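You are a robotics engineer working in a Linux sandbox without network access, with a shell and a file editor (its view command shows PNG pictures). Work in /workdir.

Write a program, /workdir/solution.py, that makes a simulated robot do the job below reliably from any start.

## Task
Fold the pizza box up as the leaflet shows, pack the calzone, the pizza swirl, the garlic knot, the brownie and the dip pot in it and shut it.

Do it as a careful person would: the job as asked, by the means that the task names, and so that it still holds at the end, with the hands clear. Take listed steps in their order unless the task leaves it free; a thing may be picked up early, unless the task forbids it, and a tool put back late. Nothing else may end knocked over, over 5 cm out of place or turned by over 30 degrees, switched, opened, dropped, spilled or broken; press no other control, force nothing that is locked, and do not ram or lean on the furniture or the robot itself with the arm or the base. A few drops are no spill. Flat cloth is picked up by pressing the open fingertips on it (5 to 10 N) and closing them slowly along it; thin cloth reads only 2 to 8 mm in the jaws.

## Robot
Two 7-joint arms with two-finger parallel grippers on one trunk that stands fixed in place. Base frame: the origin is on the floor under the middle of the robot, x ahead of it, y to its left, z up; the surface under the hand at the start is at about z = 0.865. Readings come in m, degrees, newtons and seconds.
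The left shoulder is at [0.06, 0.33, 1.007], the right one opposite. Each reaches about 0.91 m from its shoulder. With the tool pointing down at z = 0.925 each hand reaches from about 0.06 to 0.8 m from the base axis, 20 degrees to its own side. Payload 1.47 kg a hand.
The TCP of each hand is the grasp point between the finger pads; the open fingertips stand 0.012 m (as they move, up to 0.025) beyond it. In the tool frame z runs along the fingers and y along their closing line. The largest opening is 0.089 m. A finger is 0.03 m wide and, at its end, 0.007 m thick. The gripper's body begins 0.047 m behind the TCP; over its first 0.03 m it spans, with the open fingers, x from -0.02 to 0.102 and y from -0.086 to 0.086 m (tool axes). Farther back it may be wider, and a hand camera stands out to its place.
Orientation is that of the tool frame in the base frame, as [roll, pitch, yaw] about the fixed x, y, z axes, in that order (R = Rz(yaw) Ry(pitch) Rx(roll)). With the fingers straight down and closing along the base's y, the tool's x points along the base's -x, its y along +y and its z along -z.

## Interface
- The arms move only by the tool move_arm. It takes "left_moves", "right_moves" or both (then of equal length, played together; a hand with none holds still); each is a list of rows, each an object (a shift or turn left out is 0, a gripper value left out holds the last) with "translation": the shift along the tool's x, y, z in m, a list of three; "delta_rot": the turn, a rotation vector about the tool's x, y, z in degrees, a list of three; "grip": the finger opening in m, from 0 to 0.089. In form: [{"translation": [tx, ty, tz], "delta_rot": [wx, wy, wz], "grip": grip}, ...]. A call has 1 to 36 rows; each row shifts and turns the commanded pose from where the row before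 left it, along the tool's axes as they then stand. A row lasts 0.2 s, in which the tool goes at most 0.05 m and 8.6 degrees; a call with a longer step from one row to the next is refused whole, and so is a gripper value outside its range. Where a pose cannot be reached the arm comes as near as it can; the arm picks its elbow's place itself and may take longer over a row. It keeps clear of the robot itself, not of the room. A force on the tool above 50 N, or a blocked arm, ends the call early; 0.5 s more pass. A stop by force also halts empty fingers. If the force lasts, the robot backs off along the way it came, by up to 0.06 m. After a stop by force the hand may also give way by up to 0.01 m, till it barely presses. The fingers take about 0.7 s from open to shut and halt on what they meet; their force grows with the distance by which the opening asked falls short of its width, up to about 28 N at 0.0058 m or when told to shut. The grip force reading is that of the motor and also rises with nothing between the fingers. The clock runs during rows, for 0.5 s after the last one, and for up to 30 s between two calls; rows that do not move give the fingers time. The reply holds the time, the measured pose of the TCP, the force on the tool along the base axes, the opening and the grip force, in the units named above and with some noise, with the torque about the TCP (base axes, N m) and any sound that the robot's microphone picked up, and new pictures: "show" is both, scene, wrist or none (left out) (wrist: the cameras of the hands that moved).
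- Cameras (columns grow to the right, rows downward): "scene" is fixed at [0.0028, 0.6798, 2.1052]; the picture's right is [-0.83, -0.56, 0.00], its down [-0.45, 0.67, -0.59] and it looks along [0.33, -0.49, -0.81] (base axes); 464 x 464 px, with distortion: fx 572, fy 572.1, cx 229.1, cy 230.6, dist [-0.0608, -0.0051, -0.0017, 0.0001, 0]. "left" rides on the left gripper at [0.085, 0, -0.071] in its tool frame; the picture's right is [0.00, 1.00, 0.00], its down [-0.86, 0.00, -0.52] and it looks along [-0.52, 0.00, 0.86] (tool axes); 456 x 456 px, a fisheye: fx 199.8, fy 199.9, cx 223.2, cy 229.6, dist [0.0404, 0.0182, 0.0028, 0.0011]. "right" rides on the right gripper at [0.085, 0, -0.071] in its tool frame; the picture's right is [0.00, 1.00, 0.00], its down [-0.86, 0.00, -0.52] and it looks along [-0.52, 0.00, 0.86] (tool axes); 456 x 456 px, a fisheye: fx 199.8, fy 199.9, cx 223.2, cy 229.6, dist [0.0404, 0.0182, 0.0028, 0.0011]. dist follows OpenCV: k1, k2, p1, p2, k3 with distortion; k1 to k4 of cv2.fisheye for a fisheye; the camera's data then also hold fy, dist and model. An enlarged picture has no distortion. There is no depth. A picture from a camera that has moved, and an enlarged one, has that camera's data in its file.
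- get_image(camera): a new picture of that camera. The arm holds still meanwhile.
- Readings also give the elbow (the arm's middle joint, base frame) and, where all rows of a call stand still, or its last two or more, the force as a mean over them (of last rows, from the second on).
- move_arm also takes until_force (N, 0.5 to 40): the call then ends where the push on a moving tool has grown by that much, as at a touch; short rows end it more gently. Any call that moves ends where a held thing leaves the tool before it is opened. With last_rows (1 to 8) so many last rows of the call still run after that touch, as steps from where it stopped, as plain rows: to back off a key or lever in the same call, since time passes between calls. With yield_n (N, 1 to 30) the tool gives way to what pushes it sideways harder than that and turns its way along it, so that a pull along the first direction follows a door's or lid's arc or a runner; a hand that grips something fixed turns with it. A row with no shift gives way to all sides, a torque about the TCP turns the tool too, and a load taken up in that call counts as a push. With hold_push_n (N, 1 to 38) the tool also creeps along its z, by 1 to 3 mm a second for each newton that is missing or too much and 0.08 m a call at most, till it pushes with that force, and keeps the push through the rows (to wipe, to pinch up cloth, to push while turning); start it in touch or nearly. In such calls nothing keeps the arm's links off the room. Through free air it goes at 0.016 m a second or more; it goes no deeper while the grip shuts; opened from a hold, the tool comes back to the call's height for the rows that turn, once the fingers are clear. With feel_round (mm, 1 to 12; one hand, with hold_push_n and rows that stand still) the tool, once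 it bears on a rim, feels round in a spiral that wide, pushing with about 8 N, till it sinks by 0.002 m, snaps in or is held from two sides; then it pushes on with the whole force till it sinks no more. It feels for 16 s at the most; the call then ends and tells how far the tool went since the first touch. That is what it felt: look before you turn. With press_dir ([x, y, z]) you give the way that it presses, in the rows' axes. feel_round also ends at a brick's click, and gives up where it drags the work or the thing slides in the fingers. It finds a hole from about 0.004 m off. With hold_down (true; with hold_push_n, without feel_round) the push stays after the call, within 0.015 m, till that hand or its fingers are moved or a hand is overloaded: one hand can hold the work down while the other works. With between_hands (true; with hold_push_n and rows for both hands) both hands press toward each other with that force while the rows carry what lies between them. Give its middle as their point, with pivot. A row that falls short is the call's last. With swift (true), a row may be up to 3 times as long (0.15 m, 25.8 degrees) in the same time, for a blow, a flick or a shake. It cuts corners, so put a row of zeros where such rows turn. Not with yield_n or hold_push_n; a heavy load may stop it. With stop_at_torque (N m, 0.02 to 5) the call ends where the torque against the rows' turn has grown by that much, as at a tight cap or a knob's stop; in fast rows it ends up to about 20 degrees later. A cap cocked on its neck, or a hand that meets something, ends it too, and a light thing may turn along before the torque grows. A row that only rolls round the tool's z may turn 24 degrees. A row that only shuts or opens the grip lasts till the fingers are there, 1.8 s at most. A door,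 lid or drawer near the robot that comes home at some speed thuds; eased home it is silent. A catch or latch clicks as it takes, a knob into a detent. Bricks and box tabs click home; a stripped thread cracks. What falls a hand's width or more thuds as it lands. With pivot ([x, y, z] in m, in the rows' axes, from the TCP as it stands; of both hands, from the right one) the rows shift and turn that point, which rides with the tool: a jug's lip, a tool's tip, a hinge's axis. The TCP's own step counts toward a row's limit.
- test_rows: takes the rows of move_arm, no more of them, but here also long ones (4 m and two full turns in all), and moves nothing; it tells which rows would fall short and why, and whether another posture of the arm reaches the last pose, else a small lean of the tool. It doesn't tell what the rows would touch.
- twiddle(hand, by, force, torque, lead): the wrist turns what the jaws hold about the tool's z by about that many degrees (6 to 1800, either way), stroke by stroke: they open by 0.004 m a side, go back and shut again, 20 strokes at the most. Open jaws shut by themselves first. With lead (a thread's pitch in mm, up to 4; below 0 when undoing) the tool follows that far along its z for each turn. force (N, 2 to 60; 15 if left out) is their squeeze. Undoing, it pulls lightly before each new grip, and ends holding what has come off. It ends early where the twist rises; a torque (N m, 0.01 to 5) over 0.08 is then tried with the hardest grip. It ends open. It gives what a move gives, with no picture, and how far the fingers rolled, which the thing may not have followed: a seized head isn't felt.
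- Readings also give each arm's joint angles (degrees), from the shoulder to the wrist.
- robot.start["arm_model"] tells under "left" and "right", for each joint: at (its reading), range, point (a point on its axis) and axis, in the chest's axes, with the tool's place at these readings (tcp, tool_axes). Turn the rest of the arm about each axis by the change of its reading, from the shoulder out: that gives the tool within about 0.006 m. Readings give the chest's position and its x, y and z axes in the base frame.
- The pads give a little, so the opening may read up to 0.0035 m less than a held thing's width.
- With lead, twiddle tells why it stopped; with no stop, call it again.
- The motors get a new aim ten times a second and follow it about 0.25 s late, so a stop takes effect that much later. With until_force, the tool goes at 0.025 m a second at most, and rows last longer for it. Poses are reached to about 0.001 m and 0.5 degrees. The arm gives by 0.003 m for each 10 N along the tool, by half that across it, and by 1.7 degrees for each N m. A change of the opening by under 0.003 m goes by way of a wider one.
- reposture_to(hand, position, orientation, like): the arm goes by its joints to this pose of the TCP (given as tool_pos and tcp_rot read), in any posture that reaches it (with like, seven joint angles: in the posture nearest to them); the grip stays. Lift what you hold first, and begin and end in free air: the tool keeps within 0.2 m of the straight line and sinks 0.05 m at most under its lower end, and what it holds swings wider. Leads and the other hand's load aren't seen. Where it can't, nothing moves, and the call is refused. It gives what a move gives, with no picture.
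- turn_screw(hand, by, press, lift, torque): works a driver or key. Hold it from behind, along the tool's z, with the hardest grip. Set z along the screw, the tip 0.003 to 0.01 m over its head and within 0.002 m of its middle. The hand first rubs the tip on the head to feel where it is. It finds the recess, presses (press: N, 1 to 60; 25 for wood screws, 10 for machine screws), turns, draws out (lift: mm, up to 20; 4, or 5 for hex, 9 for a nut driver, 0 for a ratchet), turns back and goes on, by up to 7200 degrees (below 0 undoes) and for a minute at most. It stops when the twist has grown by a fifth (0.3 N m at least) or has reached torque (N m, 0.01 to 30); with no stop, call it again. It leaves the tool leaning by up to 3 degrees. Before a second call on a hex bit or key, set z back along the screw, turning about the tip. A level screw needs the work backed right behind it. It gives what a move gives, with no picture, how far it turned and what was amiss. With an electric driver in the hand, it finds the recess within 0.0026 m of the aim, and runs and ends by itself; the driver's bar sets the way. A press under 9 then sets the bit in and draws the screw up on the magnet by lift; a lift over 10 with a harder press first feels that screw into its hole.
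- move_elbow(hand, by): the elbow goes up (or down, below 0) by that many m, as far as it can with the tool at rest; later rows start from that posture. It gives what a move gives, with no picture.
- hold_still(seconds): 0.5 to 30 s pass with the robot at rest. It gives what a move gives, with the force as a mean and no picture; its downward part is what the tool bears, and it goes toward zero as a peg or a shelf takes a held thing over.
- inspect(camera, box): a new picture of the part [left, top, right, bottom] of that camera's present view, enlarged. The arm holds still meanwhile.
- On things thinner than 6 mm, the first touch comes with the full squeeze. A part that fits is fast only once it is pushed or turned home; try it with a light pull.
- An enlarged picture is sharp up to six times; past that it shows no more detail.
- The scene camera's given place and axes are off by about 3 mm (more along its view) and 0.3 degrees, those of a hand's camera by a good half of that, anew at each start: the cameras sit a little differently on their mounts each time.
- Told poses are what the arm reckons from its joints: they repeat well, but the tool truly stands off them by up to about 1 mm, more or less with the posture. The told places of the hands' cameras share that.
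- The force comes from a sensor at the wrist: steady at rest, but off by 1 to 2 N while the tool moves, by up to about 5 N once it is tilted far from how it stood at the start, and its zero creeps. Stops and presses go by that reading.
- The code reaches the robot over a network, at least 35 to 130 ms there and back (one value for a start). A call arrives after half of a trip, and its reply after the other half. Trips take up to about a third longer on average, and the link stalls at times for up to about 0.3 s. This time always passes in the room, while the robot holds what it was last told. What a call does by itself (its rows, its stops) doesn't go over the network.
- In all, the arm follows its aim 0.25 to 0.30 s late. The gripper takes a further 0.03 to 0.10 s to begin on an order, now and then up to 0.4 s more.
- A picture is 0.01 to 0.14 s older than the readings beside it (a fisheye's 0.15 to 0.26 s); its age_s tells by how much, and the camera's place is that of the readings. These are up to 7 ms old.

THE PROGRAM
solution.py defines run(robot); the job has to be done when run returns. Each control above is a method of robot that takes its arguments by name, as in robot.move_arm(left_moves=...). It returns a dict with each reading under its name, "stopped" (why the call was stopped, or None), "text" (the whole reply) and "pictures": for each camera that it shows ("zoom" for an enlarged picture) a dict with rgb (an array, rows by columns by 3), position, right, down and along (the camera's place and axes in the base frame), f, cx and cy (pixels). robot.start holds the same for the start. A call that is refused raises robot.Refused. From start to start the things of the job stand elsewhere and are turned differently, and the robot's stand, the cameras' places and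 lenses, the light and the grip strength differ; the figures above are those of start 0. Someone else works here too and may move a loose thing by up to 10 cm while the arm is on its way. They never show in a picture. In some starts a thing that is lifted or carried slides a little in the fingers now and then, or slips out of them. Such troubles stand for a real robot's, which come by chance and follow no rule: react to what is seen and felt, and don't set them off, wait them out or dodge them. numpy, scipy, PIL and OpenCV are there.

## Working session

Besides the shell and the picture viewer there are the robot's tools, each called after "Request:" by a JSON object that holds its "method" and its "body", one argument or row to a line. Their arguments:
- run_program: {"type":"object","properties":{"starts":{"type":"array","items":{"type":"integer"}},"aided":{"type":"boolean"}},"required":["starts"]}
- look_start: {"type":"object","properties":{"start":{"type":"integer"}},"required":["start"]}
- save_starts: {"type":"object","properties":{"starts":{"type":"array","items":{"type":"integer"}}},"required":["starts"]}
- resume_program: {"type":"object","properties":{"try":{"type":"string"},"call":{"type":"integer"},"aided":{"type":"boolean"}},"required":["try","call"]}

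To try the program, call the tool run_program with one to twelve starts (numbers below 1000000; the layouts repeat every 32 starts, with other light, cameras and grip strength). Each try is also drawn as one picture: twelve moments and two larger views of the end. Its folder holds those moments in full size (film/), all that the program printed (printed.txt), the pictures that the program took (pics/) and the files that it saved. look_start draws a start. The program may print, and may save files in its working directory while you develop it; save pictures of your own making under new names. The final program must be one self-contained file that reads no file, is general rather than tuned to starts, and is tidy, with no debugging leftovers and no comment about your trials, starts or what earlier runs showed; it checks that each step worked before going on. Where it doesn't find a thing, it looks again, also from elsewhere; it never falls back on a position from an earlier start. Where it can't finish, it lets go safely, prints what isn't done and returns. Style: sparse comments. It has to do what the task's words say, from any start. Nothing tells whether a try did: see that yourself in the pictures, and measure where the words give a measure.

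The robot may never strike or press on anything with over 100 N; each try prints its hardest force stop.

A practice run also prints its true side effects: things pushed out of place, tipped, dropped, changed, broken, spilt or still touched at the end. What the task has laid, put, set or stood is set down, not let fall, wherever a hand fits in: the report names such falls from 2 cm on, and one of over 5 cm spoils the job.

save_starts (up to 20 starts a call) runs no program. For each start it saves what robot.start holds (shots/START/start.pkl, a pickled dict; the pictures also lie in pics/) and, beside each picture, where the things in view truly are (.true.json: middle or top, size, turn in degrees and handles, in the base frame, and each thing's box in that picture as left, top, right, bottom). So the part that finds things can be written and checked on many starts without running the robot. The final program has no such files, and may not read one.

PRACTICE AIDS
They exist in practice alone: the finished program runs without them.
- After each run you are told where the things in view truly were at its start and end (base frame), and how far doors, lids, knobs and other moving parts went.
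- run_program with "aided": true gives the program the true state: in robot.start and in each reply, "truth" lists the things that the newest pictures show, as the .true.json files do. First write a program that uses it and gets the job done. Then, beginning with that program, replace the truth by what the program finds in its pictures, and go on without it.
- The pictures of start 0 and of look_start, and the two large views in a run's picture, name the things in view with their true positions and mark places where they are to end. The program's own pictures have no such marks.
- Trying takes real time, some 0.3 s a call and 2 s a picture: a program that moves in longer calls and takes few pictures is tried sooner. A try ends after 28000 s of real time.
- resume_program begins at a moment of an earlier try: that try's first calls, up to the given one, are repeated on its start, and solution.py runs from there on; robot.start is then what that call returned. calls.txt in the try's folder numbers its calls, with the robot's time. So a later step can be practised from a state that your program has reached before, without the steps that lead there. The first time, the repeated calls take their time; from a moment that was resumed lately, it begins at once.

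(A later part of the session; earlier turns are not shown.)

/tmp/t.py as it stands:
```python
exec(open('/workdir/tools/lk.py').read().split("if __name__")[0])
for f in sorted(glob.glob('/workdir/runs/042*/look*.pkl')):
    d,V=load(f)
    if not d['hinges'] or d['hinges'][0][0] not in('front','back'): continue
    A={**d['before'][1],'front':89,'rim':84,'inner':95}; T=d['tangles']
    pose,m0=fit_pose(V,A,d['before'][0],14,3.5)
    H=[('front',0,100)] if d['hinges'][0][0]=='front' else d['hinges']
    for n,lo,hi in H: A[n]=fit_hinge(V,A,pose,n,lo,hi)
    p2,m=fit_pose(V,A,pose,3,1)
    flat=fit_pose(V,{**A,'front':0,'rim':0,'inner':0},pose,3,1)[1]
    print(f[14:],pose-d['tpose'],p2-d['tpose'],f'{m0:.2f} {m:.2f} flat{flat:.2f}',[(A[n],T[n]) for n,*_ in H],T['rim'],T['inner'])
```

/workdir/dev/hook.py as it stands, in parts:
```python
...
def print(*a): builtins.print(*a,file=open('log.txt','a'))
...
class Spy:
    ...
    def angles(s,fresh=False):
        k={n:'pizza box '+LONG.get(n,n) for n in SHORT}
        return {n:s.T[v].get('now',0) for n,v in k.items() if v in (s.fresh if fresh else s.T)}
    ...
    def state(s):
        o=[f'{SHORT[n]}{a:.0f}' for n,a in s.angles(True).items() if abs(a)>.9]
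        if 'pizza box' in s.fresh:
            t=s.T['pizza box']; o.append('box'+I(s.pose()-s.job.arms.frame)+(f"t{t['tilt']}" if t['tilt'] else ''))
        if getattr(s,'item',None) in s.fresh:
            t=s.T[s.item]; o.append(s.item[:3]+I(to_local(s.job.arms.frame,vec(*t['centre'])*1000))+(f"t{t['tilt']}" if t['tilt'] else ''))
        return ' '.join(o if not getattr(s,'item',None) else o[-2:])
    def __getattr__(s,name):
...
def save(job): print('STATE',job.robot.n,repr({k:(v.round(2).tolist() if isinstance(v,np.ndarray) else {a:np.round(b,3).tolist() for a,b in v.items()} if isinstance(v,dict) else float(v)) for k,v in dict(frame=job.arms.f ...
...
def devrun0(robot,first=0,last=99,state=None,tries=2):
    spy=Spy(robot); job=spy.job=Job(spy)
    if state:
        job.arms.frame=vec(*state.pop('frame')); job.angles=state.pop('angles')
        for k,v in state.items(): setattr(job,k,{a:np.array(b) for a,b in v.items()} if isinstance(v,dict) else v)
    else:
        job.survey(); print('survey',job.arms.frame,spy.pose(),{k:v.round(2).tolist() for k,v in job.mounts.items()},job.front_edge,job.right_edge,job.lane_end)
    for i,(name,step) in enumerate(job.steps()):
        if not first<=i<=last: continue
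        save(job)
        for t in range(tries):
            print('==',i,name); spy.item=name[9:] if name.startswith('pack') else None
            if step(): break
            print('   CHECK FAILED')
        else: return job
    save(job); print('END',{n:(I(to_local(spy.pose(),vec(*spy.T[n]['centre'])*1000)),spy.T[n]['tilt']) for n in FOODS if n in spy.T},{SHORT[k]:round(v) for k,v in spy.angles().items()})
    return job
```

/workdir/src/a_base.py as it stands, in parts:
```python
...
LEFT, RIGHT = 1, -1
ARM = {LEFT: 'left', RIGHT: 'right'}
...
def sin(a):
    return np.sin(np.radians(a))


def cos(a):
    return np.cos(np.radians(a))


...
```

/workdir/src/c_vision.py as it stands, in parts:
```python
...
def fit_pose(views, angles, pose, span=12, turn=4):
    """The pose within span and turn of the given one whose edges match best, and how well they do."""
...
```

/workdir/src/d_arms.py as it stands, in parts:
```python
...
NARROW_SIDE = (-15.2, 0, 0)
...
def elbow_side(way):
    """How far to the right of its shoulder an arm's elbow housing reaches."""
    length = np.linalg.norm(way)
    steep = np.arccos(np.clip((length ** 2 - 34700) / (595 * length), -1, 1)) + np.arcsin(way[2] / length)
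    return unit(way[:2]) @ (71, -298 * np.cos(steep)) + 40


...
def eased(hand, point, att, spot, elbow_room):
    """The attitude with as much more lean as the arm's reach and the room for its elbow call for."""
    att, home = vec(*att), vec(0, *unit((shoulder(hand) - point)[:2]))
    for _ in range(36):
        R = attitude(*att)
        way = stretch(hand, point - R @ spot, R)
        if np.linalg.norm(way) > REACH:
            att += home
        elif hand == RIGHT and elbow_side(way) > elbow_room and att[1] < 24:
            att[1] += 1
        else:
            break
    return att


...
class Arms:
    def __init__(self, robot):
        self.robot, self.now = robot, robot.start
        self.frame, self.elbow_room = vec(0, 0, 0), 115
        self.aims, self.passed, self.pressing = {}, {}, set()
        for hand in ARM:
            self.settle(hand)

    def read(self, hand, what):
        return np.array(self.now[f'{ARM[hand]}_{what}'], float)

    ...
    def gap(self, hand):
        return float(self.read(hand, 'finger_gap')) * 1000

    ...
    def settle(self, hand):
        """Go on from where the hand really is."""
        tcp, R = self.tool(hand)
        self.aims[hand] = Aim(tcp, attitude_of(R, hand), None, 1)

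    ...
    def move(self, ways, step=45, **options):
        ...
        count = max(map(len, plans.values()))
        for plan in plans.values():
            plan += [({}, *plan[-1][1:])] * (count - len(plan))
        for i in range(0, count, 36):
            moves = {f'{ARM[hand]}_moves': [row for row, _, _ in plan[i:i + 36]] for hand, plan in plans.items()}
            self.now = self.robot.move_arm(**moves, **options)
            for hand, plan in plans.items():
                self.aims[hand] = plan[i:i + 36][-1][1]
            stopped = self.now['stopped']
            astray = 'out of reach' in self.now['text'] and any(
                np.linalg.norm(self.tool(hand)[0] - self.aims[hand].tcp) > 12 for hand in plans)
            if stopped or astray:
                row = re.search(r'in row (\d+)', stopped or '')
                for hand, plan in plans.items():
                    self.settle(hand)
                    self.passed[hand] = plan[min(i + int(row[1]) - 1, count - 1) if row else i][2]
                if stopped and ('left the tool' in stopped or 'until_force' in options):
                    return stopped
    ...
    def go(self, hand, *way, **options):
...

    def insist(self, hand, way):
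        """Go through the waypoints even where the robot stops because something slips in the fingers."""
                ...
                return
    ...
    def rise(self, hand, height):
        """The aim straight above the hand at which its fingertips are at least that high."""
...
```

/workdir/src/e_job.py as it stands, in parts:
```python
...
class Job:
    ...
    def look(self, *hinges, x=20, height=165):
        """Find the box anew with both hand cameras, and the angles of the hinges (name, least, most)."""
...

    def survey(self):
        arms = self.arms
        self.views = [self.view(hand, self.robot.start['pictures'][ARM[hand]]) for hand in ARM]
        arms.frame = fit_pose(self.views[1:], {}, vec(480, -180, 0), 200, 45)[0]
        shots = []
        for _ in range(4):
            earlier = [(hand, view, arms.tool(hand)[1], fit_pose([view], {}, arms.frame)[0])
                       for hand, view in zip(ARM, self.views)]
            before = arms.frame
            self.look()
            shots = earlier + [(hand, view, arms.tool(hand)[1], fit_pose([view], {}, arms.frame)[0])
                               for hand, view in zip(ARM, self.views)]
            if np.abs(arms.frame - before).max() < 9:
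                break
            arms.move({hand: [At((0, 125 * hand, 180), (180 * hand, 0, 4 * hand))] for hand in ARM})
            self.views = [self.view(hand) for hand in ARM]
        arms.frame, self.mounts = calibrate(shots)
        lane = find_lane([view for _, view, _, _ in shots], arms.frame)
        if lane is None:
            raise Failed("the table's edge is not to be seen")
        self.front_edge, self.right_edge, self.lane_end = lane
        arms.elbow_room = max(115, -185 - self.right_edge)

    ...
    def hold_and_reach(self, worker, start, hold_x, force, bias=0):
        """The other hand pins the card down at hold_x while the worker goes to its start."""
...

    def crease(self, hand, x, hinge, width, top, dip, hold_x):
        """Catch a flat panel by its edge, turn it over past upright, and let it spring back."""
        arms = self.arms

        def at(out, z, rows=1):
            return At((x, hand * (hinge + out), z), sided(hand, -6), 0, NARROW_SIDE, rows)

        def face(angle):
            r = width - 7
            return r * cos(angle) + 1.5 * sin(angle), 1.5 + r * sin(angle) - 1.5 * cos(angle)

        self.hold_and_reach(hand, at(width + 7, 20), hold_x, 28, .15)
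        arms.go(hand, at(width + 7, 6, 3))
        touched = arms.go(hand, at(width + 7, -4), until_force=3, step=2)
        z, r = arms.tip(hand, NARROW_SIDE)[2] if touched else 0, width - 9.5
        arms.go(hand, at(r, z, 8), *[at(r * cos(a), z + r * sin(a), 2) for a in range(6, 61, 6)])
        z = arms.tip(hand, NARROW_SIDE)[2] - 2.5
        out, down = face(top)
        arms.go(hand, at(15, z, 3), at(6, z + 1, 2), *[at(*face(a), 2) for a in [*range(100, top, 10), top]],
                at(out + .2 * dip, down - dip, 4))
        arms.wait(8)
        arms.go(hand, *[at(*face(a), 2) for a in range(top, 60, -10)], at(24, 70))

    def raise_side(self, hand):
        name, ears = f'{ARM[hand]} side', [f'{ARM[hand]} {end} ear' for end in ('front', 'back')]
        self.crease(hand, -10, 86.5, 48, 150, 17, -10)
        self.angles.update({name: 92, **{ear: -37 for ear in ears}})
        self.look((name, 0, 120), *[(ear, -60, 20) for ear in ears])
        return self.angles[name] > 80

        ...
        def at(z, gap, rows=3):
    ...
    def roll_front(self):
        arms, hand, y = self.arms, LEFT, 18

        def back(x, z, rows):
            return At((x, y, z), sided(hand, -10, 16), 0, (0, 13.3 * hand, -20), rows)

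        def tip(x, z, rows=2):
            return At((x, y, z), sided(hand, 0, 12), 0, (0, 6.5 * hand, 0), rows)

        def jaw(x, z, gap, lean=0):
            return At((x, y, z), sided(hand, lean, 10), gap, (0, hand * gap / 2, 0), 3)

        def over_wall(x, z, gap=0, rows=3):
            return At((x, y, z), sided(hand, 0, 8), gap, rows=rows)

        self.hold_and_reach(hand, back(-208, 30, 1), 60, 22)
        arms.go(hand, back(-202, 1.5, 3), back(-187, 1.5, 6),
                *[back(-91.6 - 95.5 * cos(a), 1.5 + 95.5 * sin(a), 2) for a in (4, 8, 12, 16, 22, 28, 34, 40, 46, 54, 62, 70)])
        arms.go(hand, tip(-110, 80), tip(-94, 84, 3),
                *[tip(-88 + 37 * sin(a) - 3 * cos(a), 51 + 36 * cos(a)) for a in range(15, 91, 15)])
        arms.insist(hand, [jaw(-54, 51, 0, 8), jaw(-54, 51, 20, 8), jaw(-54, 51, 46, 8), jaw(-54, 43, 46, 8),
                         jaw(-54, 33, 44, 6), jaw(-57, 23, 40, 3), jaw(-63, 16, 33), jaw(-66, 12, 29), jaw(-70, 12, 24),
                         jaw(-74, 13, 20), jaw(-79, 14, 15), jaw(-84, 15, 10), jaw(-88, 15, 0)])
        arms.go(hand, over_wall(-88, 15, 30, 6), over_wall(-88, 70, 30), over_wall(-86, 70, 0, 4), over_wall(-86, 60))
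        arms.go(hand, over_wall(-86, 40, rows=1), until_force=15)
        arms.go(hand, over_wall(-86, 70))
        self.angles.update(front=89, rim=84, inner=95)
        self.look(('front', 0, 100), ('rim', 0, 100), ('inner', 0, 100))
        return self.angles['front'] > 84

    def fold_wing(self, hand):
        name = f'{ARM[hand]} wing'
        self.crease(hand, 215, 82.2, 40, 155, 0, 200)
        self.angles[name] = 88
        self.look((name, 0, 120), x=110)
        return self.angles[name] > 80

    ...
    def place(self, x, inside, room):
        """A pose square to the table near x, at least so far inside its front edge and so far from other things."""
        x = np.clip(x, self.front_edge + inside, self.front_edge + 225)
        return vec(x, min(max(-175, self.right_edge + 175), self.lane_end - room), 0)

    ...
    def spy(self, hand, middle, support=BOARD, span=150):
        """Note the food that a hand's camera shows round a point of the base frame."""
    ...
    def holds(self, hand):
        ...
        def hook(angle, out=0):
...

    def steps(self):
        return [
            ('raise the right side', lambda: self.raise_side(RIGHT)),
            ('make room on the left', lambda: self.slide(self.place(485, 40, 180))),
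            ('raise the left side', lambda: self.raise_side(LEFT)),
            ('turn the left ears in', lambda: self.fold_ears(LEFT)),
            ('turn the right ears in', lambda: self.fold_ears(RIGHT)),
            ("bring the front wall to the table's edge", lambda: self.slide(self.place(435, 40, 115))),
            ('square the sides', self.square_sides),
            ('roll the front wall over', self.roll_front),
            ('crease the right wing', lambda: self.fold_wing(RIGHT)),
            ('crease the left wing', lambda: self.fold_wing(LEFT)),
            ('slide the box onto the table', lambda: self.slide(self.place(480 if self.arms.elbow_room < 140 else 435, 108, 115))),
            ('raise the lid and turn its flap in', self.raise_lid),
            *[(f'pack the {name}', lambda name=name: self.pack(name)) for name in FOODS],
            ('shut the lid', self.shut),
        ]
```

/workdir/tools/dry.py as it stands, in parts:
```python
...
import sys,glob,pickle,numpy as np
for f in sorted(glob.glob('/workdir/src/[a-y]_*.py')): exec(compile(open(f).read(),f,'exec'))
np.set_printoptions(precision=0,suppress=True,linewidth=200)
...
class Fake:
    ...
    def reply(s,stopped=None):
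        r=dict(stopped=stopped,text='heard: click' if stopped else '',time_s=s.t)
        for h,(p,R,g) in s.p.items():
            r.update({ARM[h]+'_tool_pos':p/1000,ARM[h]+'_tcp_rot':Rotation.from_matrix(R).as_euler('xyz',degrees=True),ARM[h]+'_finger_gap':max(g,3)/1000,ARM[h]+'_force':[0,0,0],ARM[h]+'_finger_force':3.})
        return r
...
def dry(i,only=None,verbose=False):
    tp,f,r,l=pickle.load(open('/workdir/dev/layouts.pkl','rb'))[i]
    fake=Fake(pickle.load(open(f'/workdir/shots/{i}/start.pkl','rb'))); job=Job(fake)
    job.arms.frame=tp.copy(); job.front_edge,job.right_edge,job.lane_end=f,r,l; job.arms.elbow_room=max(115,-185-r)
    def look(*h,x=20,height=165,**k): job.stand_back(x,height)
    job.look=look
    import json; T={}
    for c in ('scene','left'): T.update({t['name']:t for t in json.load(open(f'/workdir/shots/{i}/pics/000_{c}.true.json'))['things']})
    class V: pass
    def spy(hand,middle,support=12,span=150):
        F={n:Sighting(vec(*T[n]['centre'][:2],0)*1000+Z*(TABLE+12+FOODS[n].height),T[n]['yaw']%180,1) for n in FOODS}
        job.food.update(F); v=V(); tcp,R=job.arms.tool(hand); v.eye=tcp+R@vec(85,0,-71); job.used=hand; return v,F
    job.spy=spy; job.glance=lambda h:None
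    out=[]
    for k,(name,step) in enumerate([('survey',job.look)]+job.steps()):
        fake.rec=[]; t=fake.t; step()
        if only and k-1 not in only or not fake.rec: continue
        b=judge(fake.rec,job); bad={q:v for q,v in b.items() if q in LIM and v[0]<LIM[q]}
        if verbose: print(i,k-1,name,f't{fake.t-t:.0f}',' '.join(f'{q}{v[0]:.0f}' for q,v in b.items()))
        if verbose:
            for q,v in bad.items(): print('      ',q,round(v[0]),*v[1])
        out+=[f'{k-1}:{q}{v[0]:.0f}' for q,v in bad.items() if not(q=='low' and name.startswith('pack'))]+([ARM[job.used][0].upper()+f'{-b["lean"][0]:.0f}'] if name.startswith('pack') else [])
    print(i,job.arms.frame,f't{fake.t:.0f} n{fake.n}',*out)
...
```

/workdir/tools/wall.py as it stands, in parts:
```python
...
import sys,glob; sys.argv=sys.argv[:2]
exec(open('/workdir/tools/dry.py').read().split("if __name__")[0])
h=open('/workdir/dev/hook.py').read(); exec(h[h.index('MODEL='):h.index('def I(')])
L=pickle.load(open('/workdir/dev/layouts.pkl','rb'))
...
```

```bash
cd /workdir && python3 - <<'E'
s=open('src/d_arms.py').read()
s=s.replace("elif hand == RIGHT and elbow_side(way) > elbow_room and att[1] < 24:","elif hand == RIGHT and elbow_side(way) > elbow_room and way[1] > 0 and att[1] < 24:")
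s=s.replace("self.aims, self.passed, self.pressing = {}, {}, set()","self.aims, self.passed, self.pressing, self.clicks = {}, {}, set(), 0")
s=s.replace("""            stopped = self.now['stopped']
""","""            self.clicks += self.now['text'].count('click')
            stopped = self.now['stopped']
""")
open('src/d_arms.py','w').write(s)
s=open('src/e_job.py').read()
s=s.replace("self.right_edge + 175","self.right_edge + 200")
s=s.replace("self.place(435, 40, 115)","self.place(min(435, self.front_edge + 160), 40, 115)")
old=s[s.index("        self.hold_and_reach(hand, at(width + 7, 20), hold_x, 28, .15)"):s.index("        z = arms.tip(hand, NARROW_SIDE)[2] - 2.5")]
new='''        self.hold_and_reach(hand, at(width + 7, 20), hold_x, 28, .15)
        for push in push + np.array([0, 3, 5]):
            arms.go(hand, at(width + 7, 6, 3))
            idle = arms.read(hand, 'force')
            for _ in range(3):
                arms.go(hand, at(width + 7, -4), until_force=3, step=2)
                z = np.clip(arms.tip(hand, NARROW_SIDE)[2], -2, 3)
                if z < 3:
                    break
            r = width - push
            arms.go(hand, at(r, z, 8), *[at(r * cos(a), z + r * sin(a), 2) for a in range(6, 61, 6)])
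            if np.linalg.norm(arms.read(hand, 'force') - idle) > 5:
                break
            arms.go(hand, at(width + 7, 50, 2))
        else:
            return
'''
s=s.replace(old,new)
s=s.replace("def crease(self, hand, x, hinge, width, top, dip, hold_x):","def crease(self, hand, x, hinge, width, push, top, dip, hold_x):")
s=s.replace("self.crease(hand, -10, 86.5, 48, 150, 17, -10)","self.crease(hand, -10, 86.5, 48, 10, 150, 17, -10)")
s=s.replace("self.crease(hand, 215, 82.2, 40, 155, 0, 200)","self.crease(hand, 215, 82.2, 40, 13, 155, 0, 200)")
old=s[s.index("        self.angles.update(front=89, rim=84, inner=95)"):s.index("    def fold_wing")]
new='''        self.angles.update(front=89, rim=84, inner=95)
        self.look()
        self.angles.update(self.likeliest(dict(front=89), *[dict(front=a, rim=a, inner=a) for a in range(0, 61, 10)]))
        return self.angles['front'] == 89 and arms.clicks > clicks

'''
s=s.replace(old,new)
s=s.replace("arms, hand, y = self.arms, LEFT, 18\n","arms, hand, y, clicks = self.arms, LEFT, 18, self.arms.clicks\n")
s=s.replace('''    def survey(self):''','''    def likeliest(self, *options):
        """The set of hinge angles that fits the last pictures best."""
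        return max(options, key=lambda angles: fit_pose(self.views, {**self.angles, **angles}, self.arms.frame, 2, .5)[1])

    def survey(self):''')
open('src/e_job.py','w').write(s)
s=open('tools/dry.py').read()
s=s.replace("    job.look=look\n","    job.look=look; job.likeliest=lambda *o:o[0]\n").replace("ARM[h]+'_force':[0,0,0]","ARM[h]+'_force':[0,0,0 if s.n%2 else 1.2]")
s=s.replace("for f in sorted(glob.glob('/workdir/src/[a-y]_*.py')): exec(compile(open(f).read(),f,'exec'))","for f in sorted(glob.glob('/workdir/src/[a-y]_*.py')): exec(compile(open(f).read().replace('- idle) > 5','- idle) > -1'),f,'exec'))")
open('tools/dry.py','w').write(s)
E
python3 tools/dry.py '[5,31,9,7,8,0,20,10]' | cut -c1-200; cat >> /tmp/t.py <<'E'
    print('    ',[round(fit_pose(V,{**A,**o},p2,2,.5)[1],2) for o in (dict(front=89),*[dict(front=a,rim=a,inner=a) for a in range(0,61,10)])])
E
python3 /tmp/t.py | grep "^  " | sed 's/np.float64//g'
```

```text
31 [480. -99.   0.] t516 n171 4:wall17 L4 L1 L0 L0 L0
7 [ 435. -153.    0.] t520 n173 L4 R0 L0 L0 L0
8 [ 435. -147.    0.] t517 n171 L4 L2 L0 L0 L0
20 [ 435. -175.    0.] t518 n173 0:near205 L4 R0 L0 L0 L0
5 [467. -98.   0.] t511 n171 4:wall15 11:wall21 L4 L0 L0 L0 L0
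9 [ 480. -104.    0.] t520 n173 4:wall20 L4 R0 L0 L0 L0
0 [ 435. -145.    0.] t498 n166 L4 L1 L0 L0 L0
10 [ 435. -175.    0.] t521 n173 L4 R0 L0 L0 L0
     [(0.64), (0.52), (0.52), (0.5), (0.51), (0.51), (0.53), (0.59)]
     [(0.66), (0.52), (0.52), (0.5), (0.51), (0.51), (0.54), (0.55)]
     [(0.58), (0.63), (0.6), (0.56), (0.6), (0.56), (0.54), (0.54)]
     [(0.67), (0.59), (0.55), (0.52), (0.53), (0.52), (0.54), (0.56)]
     [(0.56), (0.66), (0.58), (0.55), (0.56), (0.54), (0.52), (0.53)]
     [(0.57), (0.67), (0.6), (0.56), (0.58), (0.56), (0.53), (0.55)]
     [(0.62), (0.48), (0.49), (0.46), (0.47), (0.47), (0.49), (0.5)]
     [(0.72), (0.57), (0.57), (0.54), (0.56), (0.56), (0.57), (0.58)]
     [(0.61), (0.5), (0.5), (0.48), (0.49), (0.48), (0.51), (0.57)]
     [(0.6), (0.52), (0.49), (0.52), (0.46), (0.47), (0.5), (0.47)]
     [(0.59), (0.69), (0.6), (0.56), (0.57), (0.57), (0.55), (0.55)]
     [(0.59), (0.63), (0.6), (0.56), (0.59), (0.56), (0.55), (0.55)]
```

```bash
cd /workdir && sed -i 's/for a in range(0, 61, 10)\]))/for a in range(0, 51, 10)]))/' src/e_job.py && python3 - <<'E'
s=open('/workdir/src/e_job.py').read()
s=s.replace('''    def steps(self):''','''    def let_go(self):
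        """Open whatever is pinched, and take both hands straight up."""
        arms = self.arms
        for hand in ARM:
            arms.settle(hand)
            if arms.gap(hand) > 1.2 and self.holds(hand):
                arms.insist(hand, [arms.aims[hand]._replace(gap=arms.gap(hand) + 16, rows=4)])
            arms.insist(hand, [arms.rise(hand, 150)])

    def attempt(self, step, tries=3):
        for _ in range(tries):
            try:
                if step():
                    return True
            except (Failed, self.robot.Refused) as trouble:
                print(trouble)
                self.let_go()
                self.look(height=200)
        return False

    def steps(self):''')
open('/workdir/src/e_job.py','w').write(s)
s=open('/workdir/dev/hook.py').read()
old=s[s.index("        for t in range(tries):"):s.index("    save(job); print('END'")]
new='''        spy.item=name[9:] if name.startswith('pack') else None
        def logged():
            print('==',i,name); ok=step()
            if not ok: print('   CHECK FAILED')
            return ok
        if not job.attempt(logged,tries) and not spy.item: return job
'''
s=s.replace(old,new).replace("tries=2","tries=3")
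s=s.replace("""return ' '.join(o if not getattr(s,'item',None) else o[-2:])""","""o=[x for x in o if not re.fullmatch(r'(Ls|Rs|LF|RF|LB|RB|fw|wt|iw|Lw|Rw)(8[5-9]|9[0-7])',x)]
        return ' '.join(o if not getattr(s,'item',None) else o[-2:])""")
open('/workdir/dev/hook.py','w').write(s)
E
cat > st <<'E'
#!/bin/bash
# ./st run_start step [lines] [width] : log from a step on
grep -v ^STATE /workdir/runs/$1/log.txt | awk "/^== $2 /{p=1} p" | cut -c1-${4:-190} | head -${3:-40}
E
chmod +x st; ./mk 'devrun(robot)'
```

```text
(no output)
```

Request:
{"method": "run_program", "body": {
  "starts": [5,12,20,30],
  "aided": true
}}

```text
start 5: the program ran to its end; ended at 577 s after 238 calls; force stops 0; side effects: brownie broken; picture: runs/043_start5/film.png
truly, at the start (base frame, m): pizza box middle [0.434, -0.132, 0.866], turned -77.0 degrees; calzone middle [0.344, 0.267, 0.888], turned 5.0 degrees; pizza box inside top [0.436, -0.132, 0.868], turned -77.0 degrees; pizza swirl middle [0.387, 0.114, 0.886], turned -85.0 degrees; garlic knot middle [0.305, 0.115, 0.888], turned -85.0 degrees; brownie middle [0.304, 0.193, 0.887], turned -85.0 degrees; dip pot middle [0.386, 0.194, 0.888], turned -85.0 degrees; serving board middle [0.344, 0.193, 0.871], turned -89.0 degrees; pizza box left side middle [0.409, -0.025, 0.866], turned to 0.0 degrees (shut 90.0, open 0.0); slice of bread middle [0.595, 0.29, 0.893], turned -80.0 degrees; pizza box left front ear middle [0.295, -0.052, 0.866], turned to -0.0 degrees (shut 90.0, open 0.0); pizza box front wall middle [0.322, -0.159, 0.866], turned to -0.0 degrees (shut 90.0, open 0.0); pizza box wall top middle [0.295, -0.165, 0.866], turned to -0.0 degrees (shut 90.0, open 0.0); pizza box inner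 wall middle [0.269, -0.171, 0.866], turned to 0.0 degrees (shut 90.0, open 0.0); pizza box left back ear middle [0.521, 0.001, 0.866], turned to 0.0 degrees (shut 90.0, open 0.0); pizza box back wall middle [0.547, -0.106, 0.866], turned to -0.0 degrees (shut 90.0, open 0.0)
truly, at the end (base frame, m): pizza box middle [0.384, -0.084, 0.866], turned -102.0 degrees; calzone middle [0.391, -0.084, 0.879], turned 75.0 degrees; pizza box inside top [0.386, -0.084, 0.868], turned -102.0 degrees; pizza swirl middle [0.431, -0.13, 0.877], turned -91.0 degrees; garlic knot middle [0.333, -0.111, 0.879], turned -97.0 degrees; brownie middle [0.346, -0.038, 0.878], turned -102.0 degrees; dip pot middle [0.446, -0.059, 0.879], turned -97.0 degrees; pizza box right lid wing middle [0.517, -0.197, 0.987], turned to 88.4 degrees (shut 90.0, open 0.0); pizza box lid flap middle [0.579, -0.125, 1.068], turned to 59.3 degrees (shut 90.0, open 0.0); pizza box left lid wing middle [0.552, -0.032, 0.987], turned to 78.3 degrees (shut 90.0, open 0.0); pizza box lid middle [0.549, -0.119, 0.975], turned to 19.3 degrees (shut 90.0, open 0.0); pizza box right back ear middle [0.458, -0.161, 0.89], turned to 89.5 degrees (shut 90.0, open 0.0); pizza box left back ear middle [0.483, -0.044, 0.891], turned to 88.6 degrees (shut 90.0, open 0.0); pizza box left side middle [0.402, 0.001, 0.891], turned to 89.1 degrees (shut 90.0, open 0.0); pizza box back wall middle [0.491, -0.107, 0.883], turned to 42.3 degrees (shut 90.0, open 0.0); pizza box right side middle [0.366, -0.169, 0.891], turned to 90.0 degrees (shut 90.0, open 0.0)
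truly, parts that move: pizza box left side turns from 90 (shut) to 0 (open) degrees: 0 at the start, 0 to 157.9 on the way, 89.1 at the end; pizza box left front ear turns from 90 (shut) to 0 (open) degrees: -0 at the start, -69.3 to 157.3 on the way, 89.6 at the end; pizza box front wall turns from 90 (shut) to 0 (open) degrees: -0 at the start, -0 to 90.5 on the way, 89.4 at the end; pizza box wall top turns from 90 (shut) to 0 (open) degrees: -0 at the start, -0 to 96.8 on the way, 86.6 at the end; pizza box inner wall turns from 90 (shut) to 0 (open) degrees: 0 at the start, 0 to 109.5 on the way, 92.5 at the end; pizza box left back ear turns from 90 (shut) to 0 (open) degrees: 0 at the start, -69.2 to 153.1 on the way, 88.6 at the end; pizza box back wall turns from 90 (shut) to 0 (open) degrees: -0 at the start, -0.2 to 90.9 on the way, 42.3 at the end; pizza box right side turns from 90 (shut) to 0 (open) degrees: 0 at the start, 0 to 158.5 on the way, 90 at the end

start 12: the program ran to its end; ended at 313 s after 112 calls; force stops 0; side effects: none; picture: runs/043_start12/film.png
truly, at the start (base frame, m): pizza box middle [0.551, -0.32, 0.866], turned -75.0 degrees; calzone middle [0.5, 0.07, 0.888], turned 19.0 degrees; pizza box inside top [0.552, -0.32, 0.868], turned -75.0 degrees; pizza swirl middle [0.58, -0.068, 0.886], turned -71.0 degrees; garlic knot middle [0.501, -0.088, 0.888], turned -71.0 degrees; brownie middle [0.48, -0.012, 0.887], turned -71.0 degrees; dip pot middle [0.56, 0.009, 0.888], turned -71.0 degrees; serving board middle [0.519, -0.002, 0.871], turned -75.0 degrees; pizza box left front ear middle [0.409, -0.243, 0.866], turned to -0.0 degrees (shut 90.0, open 0.0); pizza box inner wall middle [0.386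, -0.363, 0.866], turned to -0.0 degrees (shut 90.0, open 0.0); pizza box wall top middle [0.412, -0.356, 0.866], turned to -0.0 degrees (shut 90.0, open 0.0); pizza box front wall middle [0.439, -0.349, 0.866], turned to -0.0 degrees (shut 90.0, open 0.0); pizza box left side middle [0.523, -0.213, 0.866], turned to 0.0 degrees (shut 90.0, open 0.0); pizza box right front ear middle [0.465, -0.457, 0.866], turned to -0.0 degrees (shut 90.0, open 0.0); slice of bread middle [0.745, 0.09, 0.893], turned -80.0 degrees
truly, at the end (base frame, m): pizza box middle [0.432, -0.252, 0.866], turned -90.0 degrees; calzone middle [0.5, 0.07, 0.888], turned 19.0 degrees; pizza box inside top [0.434, -0.252, 0.868], turned -90.0 degrees; pizza swirl middle [0.58, -0.068, 0.886], turned -71.0 degrees; garlic knot middle [0.501, -0.088, 0.888], turned -71.0 degrees; brownie middle [0.48, -0.012, 0.887], turned -71.0 degrees; dip pot middle [0.56, 0.009, 0.888], turned -71.0 degrees; pizza box right side middle [0.432, -0.338, 0.891], turned to 90.6 degrees (shut 90.0, open 0.0); pizza box left side middle [0.432, -0.165, 0.891], turned to 88.8 degrees (shut 90.0, open 0.0); pizza box right back ear middle [0.521, -0.311, 0.89], turned to 88.8 degrees (shut 90.0, open 0.0); pizza box left back ear middle [0.522, -0.192, 0.891], turned to 86.6 degrees (shut 90.0, open 0.0); pizza box left front ear middle [0.343, -0.194, 0.891], turned to 87.9 degrees (shut 90.0, open 0.0); pizza box right front ear middle [0.342, -0.309, 0.89], turned to 87.0 degrees (shut 90.0, open 0.0); pizza box inner wall middle [0.304, -0.252, 0.921], turned to 28.1 degrees (shut 90.0, open 0.0); serving board middle [0.519, -0.002, 0.871], turned -75.0 degrees; pizza box back wall middle [0.548, -0.252, 0.867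], turned to 0.0 degrees (shut 90.0, open 0.0)
truly, parts that move: pizza box left front ear turns from 90 (shut) to 0 (open) degrees: -0 at the start, -50.4 to 160.4 on the way, 87.9 at the end; pizza box inner wall turns from 90 (shut) to 0 (open) degrees: -0 at the start, -0 to 59.1 on the way, 28.1 at the end; pizza box wall top turns from 90 (shut) to 0 (open) degrees: -0 at the start, -0 to 97.2 on the way, 45.7 at the end; pizza box front wall turns from 90 (shut) to 0 (open) degrees: -0 at the start, -0.2 to 90.6 on the way, 31 at the end; pizza box left side turns from 90 (shut) to 0 (open) degrees: 0 at the start, 0 to 152.5 on the way, 88.8 at the end; pizza box right front ear turns from 90 (shut) to 0 (open) degrees: -0 at the start, -69.5 to 157.6 on the way, 87 at the end; pizza box right side turns from 90 (shut) to 0 (open) degrees: 0 at the start, 0 to 158 on the way, 90.6 at the end; pizza box right back ear turns from 90 (shut) to 0 (open) degrees: 0 at the start, -69.5 to 153.6 on the way, 88.8 at the end

start 20: the program ran to its end; ended at 382 s after 140 calls; force stops 0; side effects: none; picture: runs/043_start20/film.png
truly, at the start (base frame, m): pizza box middle [0.366, -0.21, 0.866], turned -99.0 degrees; calzone middle [0.386, -0.01, 0.888], turned -178.0 degrees; pizza box inside top [0.368, -0.21, 0.868], turned -99.0 degrees; pizza swirl middle [0.349, 0.144, 0.886], turned 92.0 degrees; garlic knot middle [0.43, 0.14, 0.888], turned 92.0 degrees; brownie middle [0.428, 0.062, 0.887], turned 92.0 degrees; dip pot middle [0.346, 0.064, 0.888], turned 92.0 degrees; pizza box left side middle [0.383, -0.101, 0.866], turned to 0.0 degrees (shut 90.0, open 0.0); serving board middle [0.388, 0.063, 0.871], turned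 88.0 degrees; pizza box left front ear middle [0.267, -0.083, 0.866], turned to -0.0 degrees (shut 90.0, open 0.0); pizza box left back ear middle [0.497, -0.118, 0.866], turned to 0.0 degrees (shut 90.0, open 0.0); pizza box front wall middle [0.252, -0.193, 0.866], turned to -0.0 degrees (shut 90.0, open 0.0); pizza box back wall middle [0.481, -0.228, 0.866], turned to -0.0 degrees (shut 90.0, open 0.0); pizza box wall top middle [0.225, -0.188, 0.866], turned to -0.0 degrees (shut 90.0, open 0.0); pizza box inner wall middle [0.198, -0.184, 0.866], turned to -0.0 degrees (shut 90.0, open 0.0); pizza box right side middle [0.35, -0.32, 0.866], turned to 0.0 degrees (shut 90.0, open 0.0)
truly, at the end (base frame, m): pizza box middle [0.383, -0.169, 0.867], turned -92.0 degrees; calzone middle [0.386, -0.01, 0.888], turned -178.0 degrees; pizza box inside top [0.384, -0.169, 0.868], turned -92.0 degrees; pizza swirl middle [0.349, 0.144, 0.886], turned 92.0 degrees; garlic knot middle [0.43, 0.14, 0.888], turned 92.0 degrees; brownie middle [0.428, 0.062, 0.887], turned 92.0 degrees; dip pot middle [0.346, 0.064, 0.888], turned 92.0 degrees; pizza box left back ear middle [0.473, -0.112, 0.89], turned to 88.7 degrees (shut 90.0, open 0.0); pizza box right back ear middle [0.469, -0.23, 0.89], turned to 90.6 degrees (shut 90.0, open 0.0); pizza box left side middle [0.385, -0.083, 0.891], turned to 90.1 degrees (shut 90.0, open 0.0); pizza box right side middle [0.38, -0.255, 0.891], turned to 91.5 degrees (shut 90.0, open 0.0); pizza box right lid wing middle [0.61, -0.258, 0.885], turned to 87.7 degrees (shut 90.0, open 0.0); pizza box left lid wing middle [0.615, -0.074, 0.867], turned to 0.5 degrees (shut 90.0, open 0.0); pizza box back wall middle [0.498, -0.172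, 0.867], turned to -0.0 degrees (shut 90.0, open 0.0); slice of bread middle [0.595, 0.09, 0.893], turned -80.0 degrees; serving board middle [0.388, 0.063, 0.871], turned 88.0 degrees
truly, parts that move: pizza box left side turns from 90 (shut) to 0 (open) degrees: 0 at the start, 0 to 157.9 on the way, 90.1 at the end; pizza box left front ear turns from 90 (shut) to 0 (open) degrees: -0 at the start, -69.2 to 155 on the way, 89.6 at the end; pizza box left back ear turns from 90 (shut) to 0 (open) degrees: 0 at the start, -69.1 to 153.9 on the way, 88.7 at the end; pizza box front wall turns from 90 (shut) to 0 (open) degrees: -0 at the start, -0 to 90.3 on the way, 89.4 at the end; pizza box back wall turns from 90 (shut) to 0 (open) degrees: -0 at the start, -0.3 to 0.4 on the way, -0 at the end; pizza box wall top turns from 90 (shut) to 0 (open) degrees: -0 at the start, -0 to 88 on the way, 88 at the end; pizza box inner wall turns from 90 (shut) to 0 (open) degrees: -0 at the start, -0 to 109 on the way, 91.1 at the end; pizza box right side turns from 90 (shut) to 0 (open) degrees: 0 at the start, 0 to 157.7 on the way, 91.5 at the end

start 30: the program ran to its end; ended at 489 s after 200 calls; force stops 0; side effects: brownie was let fall 4 cm into its place; picture: runs/043_start30/film.png
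truly, at the start (base frame, m): pizza box middle [0.592, -0.263, 0.866], turned -110.0 degrees; calzone middle [0.591, 0.225, 0.888], turned -16.0 degrees; pizza box inside top [0.594, -0.264, 0.868], turned -110.0 degrees; pizza swirl middle [0.577, 0.066, 0.886], turned -106.0 degrees; garlic knot middle [0.5, 0.097, 0.888], turned -106.0 degrees; brownie middle [0.528, 0.17, 0.887], turned -106.0 degrees; dip pot middle [0.605, 0.141, 0.888], turned -106.0 degrees; pizza box inner wall middle [0.433, -0.205, 0.866], turned to -0.0 degrees (shut 90.0, open 0.0); serving board middle [0.565, 0.156, 0.871], turned -110.0 degrees; pizza box wall top middle [0.458, -0.214, 0.866], turned to -0.0 degrees (shut 90.0, open 0.0); pizza box front wall middle [0.484, -0.224, 0.866], turned to -0.0 degrees (shut 90.0, open 0.0); pizza box left front ear middle [0.52, -0.119, 0.866], turned to -0.0 degrees (shut 90.0, open 0.0); pizza box right front ear middle [0.444, -0.327, 0.866], turned to -0.0 degrees (shut 90.0, open 0.0); pizza box left side middle [0.631, -0.16, 0.866], turned to 0.0 degrees (shut 90.0, open 0.0); pizza box right side middle [0.554, -0.367, 0.866], turned to 0.0 degrees (shut 90.0, open 0.0)
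truly, at the end (base frame, m): pizza box middle [0.532, -0.176, 0.866], turned -90.0 degrees; calzone middle [0.539, -0.175, 0.879], turned 92.0 degrees; pizza box inside top [0.534, -0.176, 0.868], turned -90.0 degrees; pizza swirl middle [0.588, -0.213, 0.877], turned -105.0 degrees; garlic knot middle [0.488, -0.213, 0.879], turned -122.0 degrees; brownie middle [0.502, -0.078, 0.886], turned 0.0 degrees; dip pot middle [0.605, 0.141, 0.888], turned -106.0 degrees; pizza box left side middle [0.533, -0.09, 0.891], turned to 90.6 degrees (shut 90.0, open 0.0); pizza box wall top middle [0.444, -0.176, 0.915], turned to 86.1 degrees (shut 90.0, open 0.0); pizza box inner wall middle [0.447, -0.176, 0.891], turned to 93.0 degrees (shut 90.0, open 0.0); pizza box front wall middle [0.44, -0.176, 0.891], turned to 89.4 degrees (shut 90.0, open 0.0); pizza box left back ear middle [0.622, -0.117, 0.89], turned to 86.8 degrees (shut 90.0, open 0.0); pizza box back wall middle [0.645, -0.177, 0.879], turned to 30.3 degrees (shut 90.0, open 0.0); pizza box right side middle [0.532, -0.263, 0.891], turned to 90.2 degrees (shut 90.0, open 0.0); pizza box right back ear middle [0.621, -0.236, 0.89], turned to 87.7 degrees (shut 90.0, open 0.0); pizza box left lid wing middle [0.735, -0.094, 0.951], turned to 87.2 degrees (shut 90.0, open 0.0)
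truly, parts that move: pizza box inner wall turns from 90 (shut) to 0 (open) degrees: -0 at the start, -0 to 109.8 on the way, 93 at the end; pizza box wall top turns from 90 (shut) to 0 (open) degrees: -0 at the start, -0 to 97.2 on the way, 86.1 at the end; pizza box front wall turns from 90 (shut) to 0 (open) degrees: -0 at the start, -0.1 to 90.5 on the way, 89.4 at the end; pizza box left front ear turns from 90 (shut) to 0 (open) degrees: -0 at the start, -70.6 to 156.7 on the way, 89.6 at the end; pizza box right front ear turns from 90 (shut) to 0 (open) degrees: -0 at the start, -64.3 to 157 on the way, 89.6 at the end; pizza box left side turns from 90 (shut) to 0 (open) degrees: 0 at the start, 0 to 158.4 on the way, 90.6 at the end; pizza box right side turns from 90 (shut) to 0 (open) degrees: 0 at the start, 0 to 156.5 on the way, 90.2 at the end; pizza box left back ear turns from 90 (shut) to 0 (open) degrees: 0 at the start, -70.6 to 150.1 on the way, 86.8 at the end
```

```bash
cd /workdir; ./st 043_start12 7 30 150; echo; ./st 043_start20 8 36 130 | grep -v "^#[0-9]* t[0-9]* L([-0-9,]*)a[^ ]* R"
```

```text
== 7 roll the front wall over
#74 t202 L(-217,11,11)a(271,-10,16)F(0,0,0)g0 R(59,-36,12)a(-269,1,-22)F(-2,0,0)g0 box(1,0,0)
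#75 t204 R(58,-36,8)a(-269,-1,-22)F(-2,2,22)g0 box(1,0,0)
#76 t211 L(-134,12,70)a(271,-10,16)F(-2,1,0)g0 fw63 wt8 iw6 box(1,-1,0)
#77 t215 L(-57,17,55)a(271,0,12)F(-2,0,4)g0 wt78 iw11 box(1,-1,-1) d148(54)
#78 t223 L(-90,13,27)a(271,-1,11)F(-1,-5,11)g48 iw59 box(2,-1,-1)
#79 t224 L(-90,14,27)a(270,-1,11)F(-3,-2,13)g48 iw59 box(2,-1,-1)
#80 t228 L(-88,19,52)a(271,0,8)F(0,2,5)g30 fw59 wt70 iw48 box(2,-1,-1) !! stopped in row 9 (left hand): the held thing left the tool
#81 t229 L(-83,18,52)a(271,-1,8)F(0,1,2)g0 fw57 wt72 iw46 box(2,-1,-1) !! touch 
#82 t231 L(-86,18,69)a(271,0,8)F(0,0,0)g0 fw55 wt60 iw34 box(2,-1,-1) d148(52)
#83 t232 R(52,-36,17)a(-269,0,-22)F(-2,0,0)g0 fw56 wt61 iw34 box(1,-1,-1)
#84 t235 L(21,114,163)a(271,0,4)F(0,0,0)g0 R(21,-115,165)a(-269,0,-4)F(-1,0,0)g0 wt56 iw33 box(1,-1,-1)
LOOK 86 [ 435.  -251.1    0.6] m0.58 err [-1.  -0.1  0.6] 
   CHECK FAILED
== 7 roll the front wall over
#87 t240 L(-218,13,10)a(271,-10,16)F(0,0,0)g0 R(61,-36,12)a(-269,0,-22)F(-2,1,0)g0 fw52 wt56 iw33 box(1,0,-1)
#88 t241 R(60,-36,8)a(-269,-1,-22)F(-1,3,22)g0 fw52 wt56 iw33 box(1,0,-1)
#89 t248 L(-135,14,71)a(271,-10,16)F(0,0,0)g0 fw52 wt56 iw33 box(1,0,-1)
#90 t252 L(-57,18,51)a(271,0,12)F(0,0,0)g0 fw52 wt56 iw33 box(1,-1,-1) d148(54)
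#91 t261 L(-88,17,15)a(271,0,10)F(0,0,0)g9 fw21 wt51 iw31 box(1,-1,-1)
#92 t262 L(-88,17,16)a(271,0,10)F(-1,-2,2)g3 fw23 wt53 iw31 box(1,0,-1)
#93 t268 L(-85,17,60)a(271,0,8)F(0,0,0)g0 fw33 wt44 iw27 box(1,-1,-1) d149(52)
#94 t269 L(-85,17,41)a(271,0,8)F(0,0,1)g0 fw33 wt44 iw27 box(1,-1,-1)
#95 t270 L(-85,17,72)a(271,0,8)F(0,0,0)g0 fw33 wt44 iw27 box(1,-1,-1) d147(52)
#96 t272 R(53,-36,18)a(-269,0,-22)F(-2,0,0)g0 fw33 wt44 iw27 box(-1,0,-1) d150(52)
#97 t274 L(21,115,163)a(270,0,4)F(0,0,0)g0 R(20,-115,166)a(-270,0,-4)F(0,0,0)g0 iw27 box(-1,0,-1)
LOOK 99 [ 432.8 -250.6    0.3] m0.57 err [-1.2  0.4  0.3] 
   CHECK FAILED
== 7 roll the front wall over
#100 t279 L(-217,13,9)a(270,-10,15)F(0,0,0)g0 R(60,-36,13)a(-270,0,-22)F(-2,1,0)g0 fw33 wt44 iw27 box(1,0,0)

== 8 crease the right wing
#88 t239 L(199,36,8)a(269,-2,23)F(4,-1,19)g0 box(0,1,0)
#89 t240 R(216,-144,7)a(-270,-6,0)F(0,0,0)g0 box(0,1,0)
#90 t242 R(215,-145,0)a(-270,-6,0)F(0,0,0)g0 box(0,1,0) !! touch 
#91 t248 R(215,-125,27)a(-271,-6,1)F(-5,-16,7)g0 Rw42 box(-1,2,-1)
#92 t253 R(216,-69,20)a(-270,-7,0)F(1,-2,4)g0 Rw147 box(-1,2,-1) d143(54)
#94 t266 R(214,-122,70)a(-270,-6,0)F(-1,0,0)g0 box(-1,2,-1)
#95 t267 L(193,38,9)a(270,0,22)F(1,0,2)g0 box(-5,4,-1)
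LOOK 98 [ 397.8 -173.7   -0.6] m0.55 err [-0.2 -0.7  0.4] Rw90/88
== 9 crease the left wing
#100 t274 R(199,-36,7)a(-270,-2,-22)F(1,-1,22)g0 box(0,1,0)
#101 t275 L(216,144,23)a(270,-6,0)F(-8,3,24)g0 box(0,1,0)
#102 t276 L(216,145,23)a(270,-6,0)F(-1,0,3)g0 box(0,1,0) !! touch 
#103 t278 L(215,145,23)a(270,-6,0)F(1,-1,1)g0 box(0,1,0) !! touch 
#104 t279 L(214,145,23)a(270,-6,0)F(0,0,0)g0 box(0,1,0) !! touch 
#105 t285 L(214,110,27)a(270,-6,0)F(0,0,0)g0 box(0,1,0)
#106 t290 L(214,68,17)a(270,-6,0)F(0,0,0)g0 box(0,1,0) d135(55)
#108 t304 L(214,121,69)a(270,-6,0)F(1,0,0)g0 box(0,1,0)
#109 t305 R(191,-35,10)a(-271,-1,-22)F(-1,0,0)g0 box(-6,2,0)
LOOK 112 [ 392.5 -172.8   -1. ] m0.60 err [ 0.5 -0.8  0. ] Lw-2/0
   CHECK FAILED
== 9 crease the left wing
#114 t313 R(199,-36,8)a(-271,-2,-22)F(1,-1,22)g0 box(-1,1,0)
#115 t314 L(216,145,23)a(269,-7,0)F(-7,3,22)g0 box(-1,1,0)
#116 t315 L(216,145,23)a(269,-6,0)F(0,-1,3)g0 box(-1,1,0) !! touch 
#117 t316 L(215,145,23)a(269,-6,0)F(1,-1,1)g0 box(-1,1,0) !! touch 
#118 t317 L(214,144,23)a(269,-6,0)F(0,0,0)g0 box(-1,1,0) !! touch 
#119 t323 L(215,111,26)a(269,-6,0)F(0,0,0)g0 box(-1,1,0)
#120 t328 L(215,68,17)a(269,-6,0)F(0,0,0)g0 box(-1,1,0) d134(55)
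```

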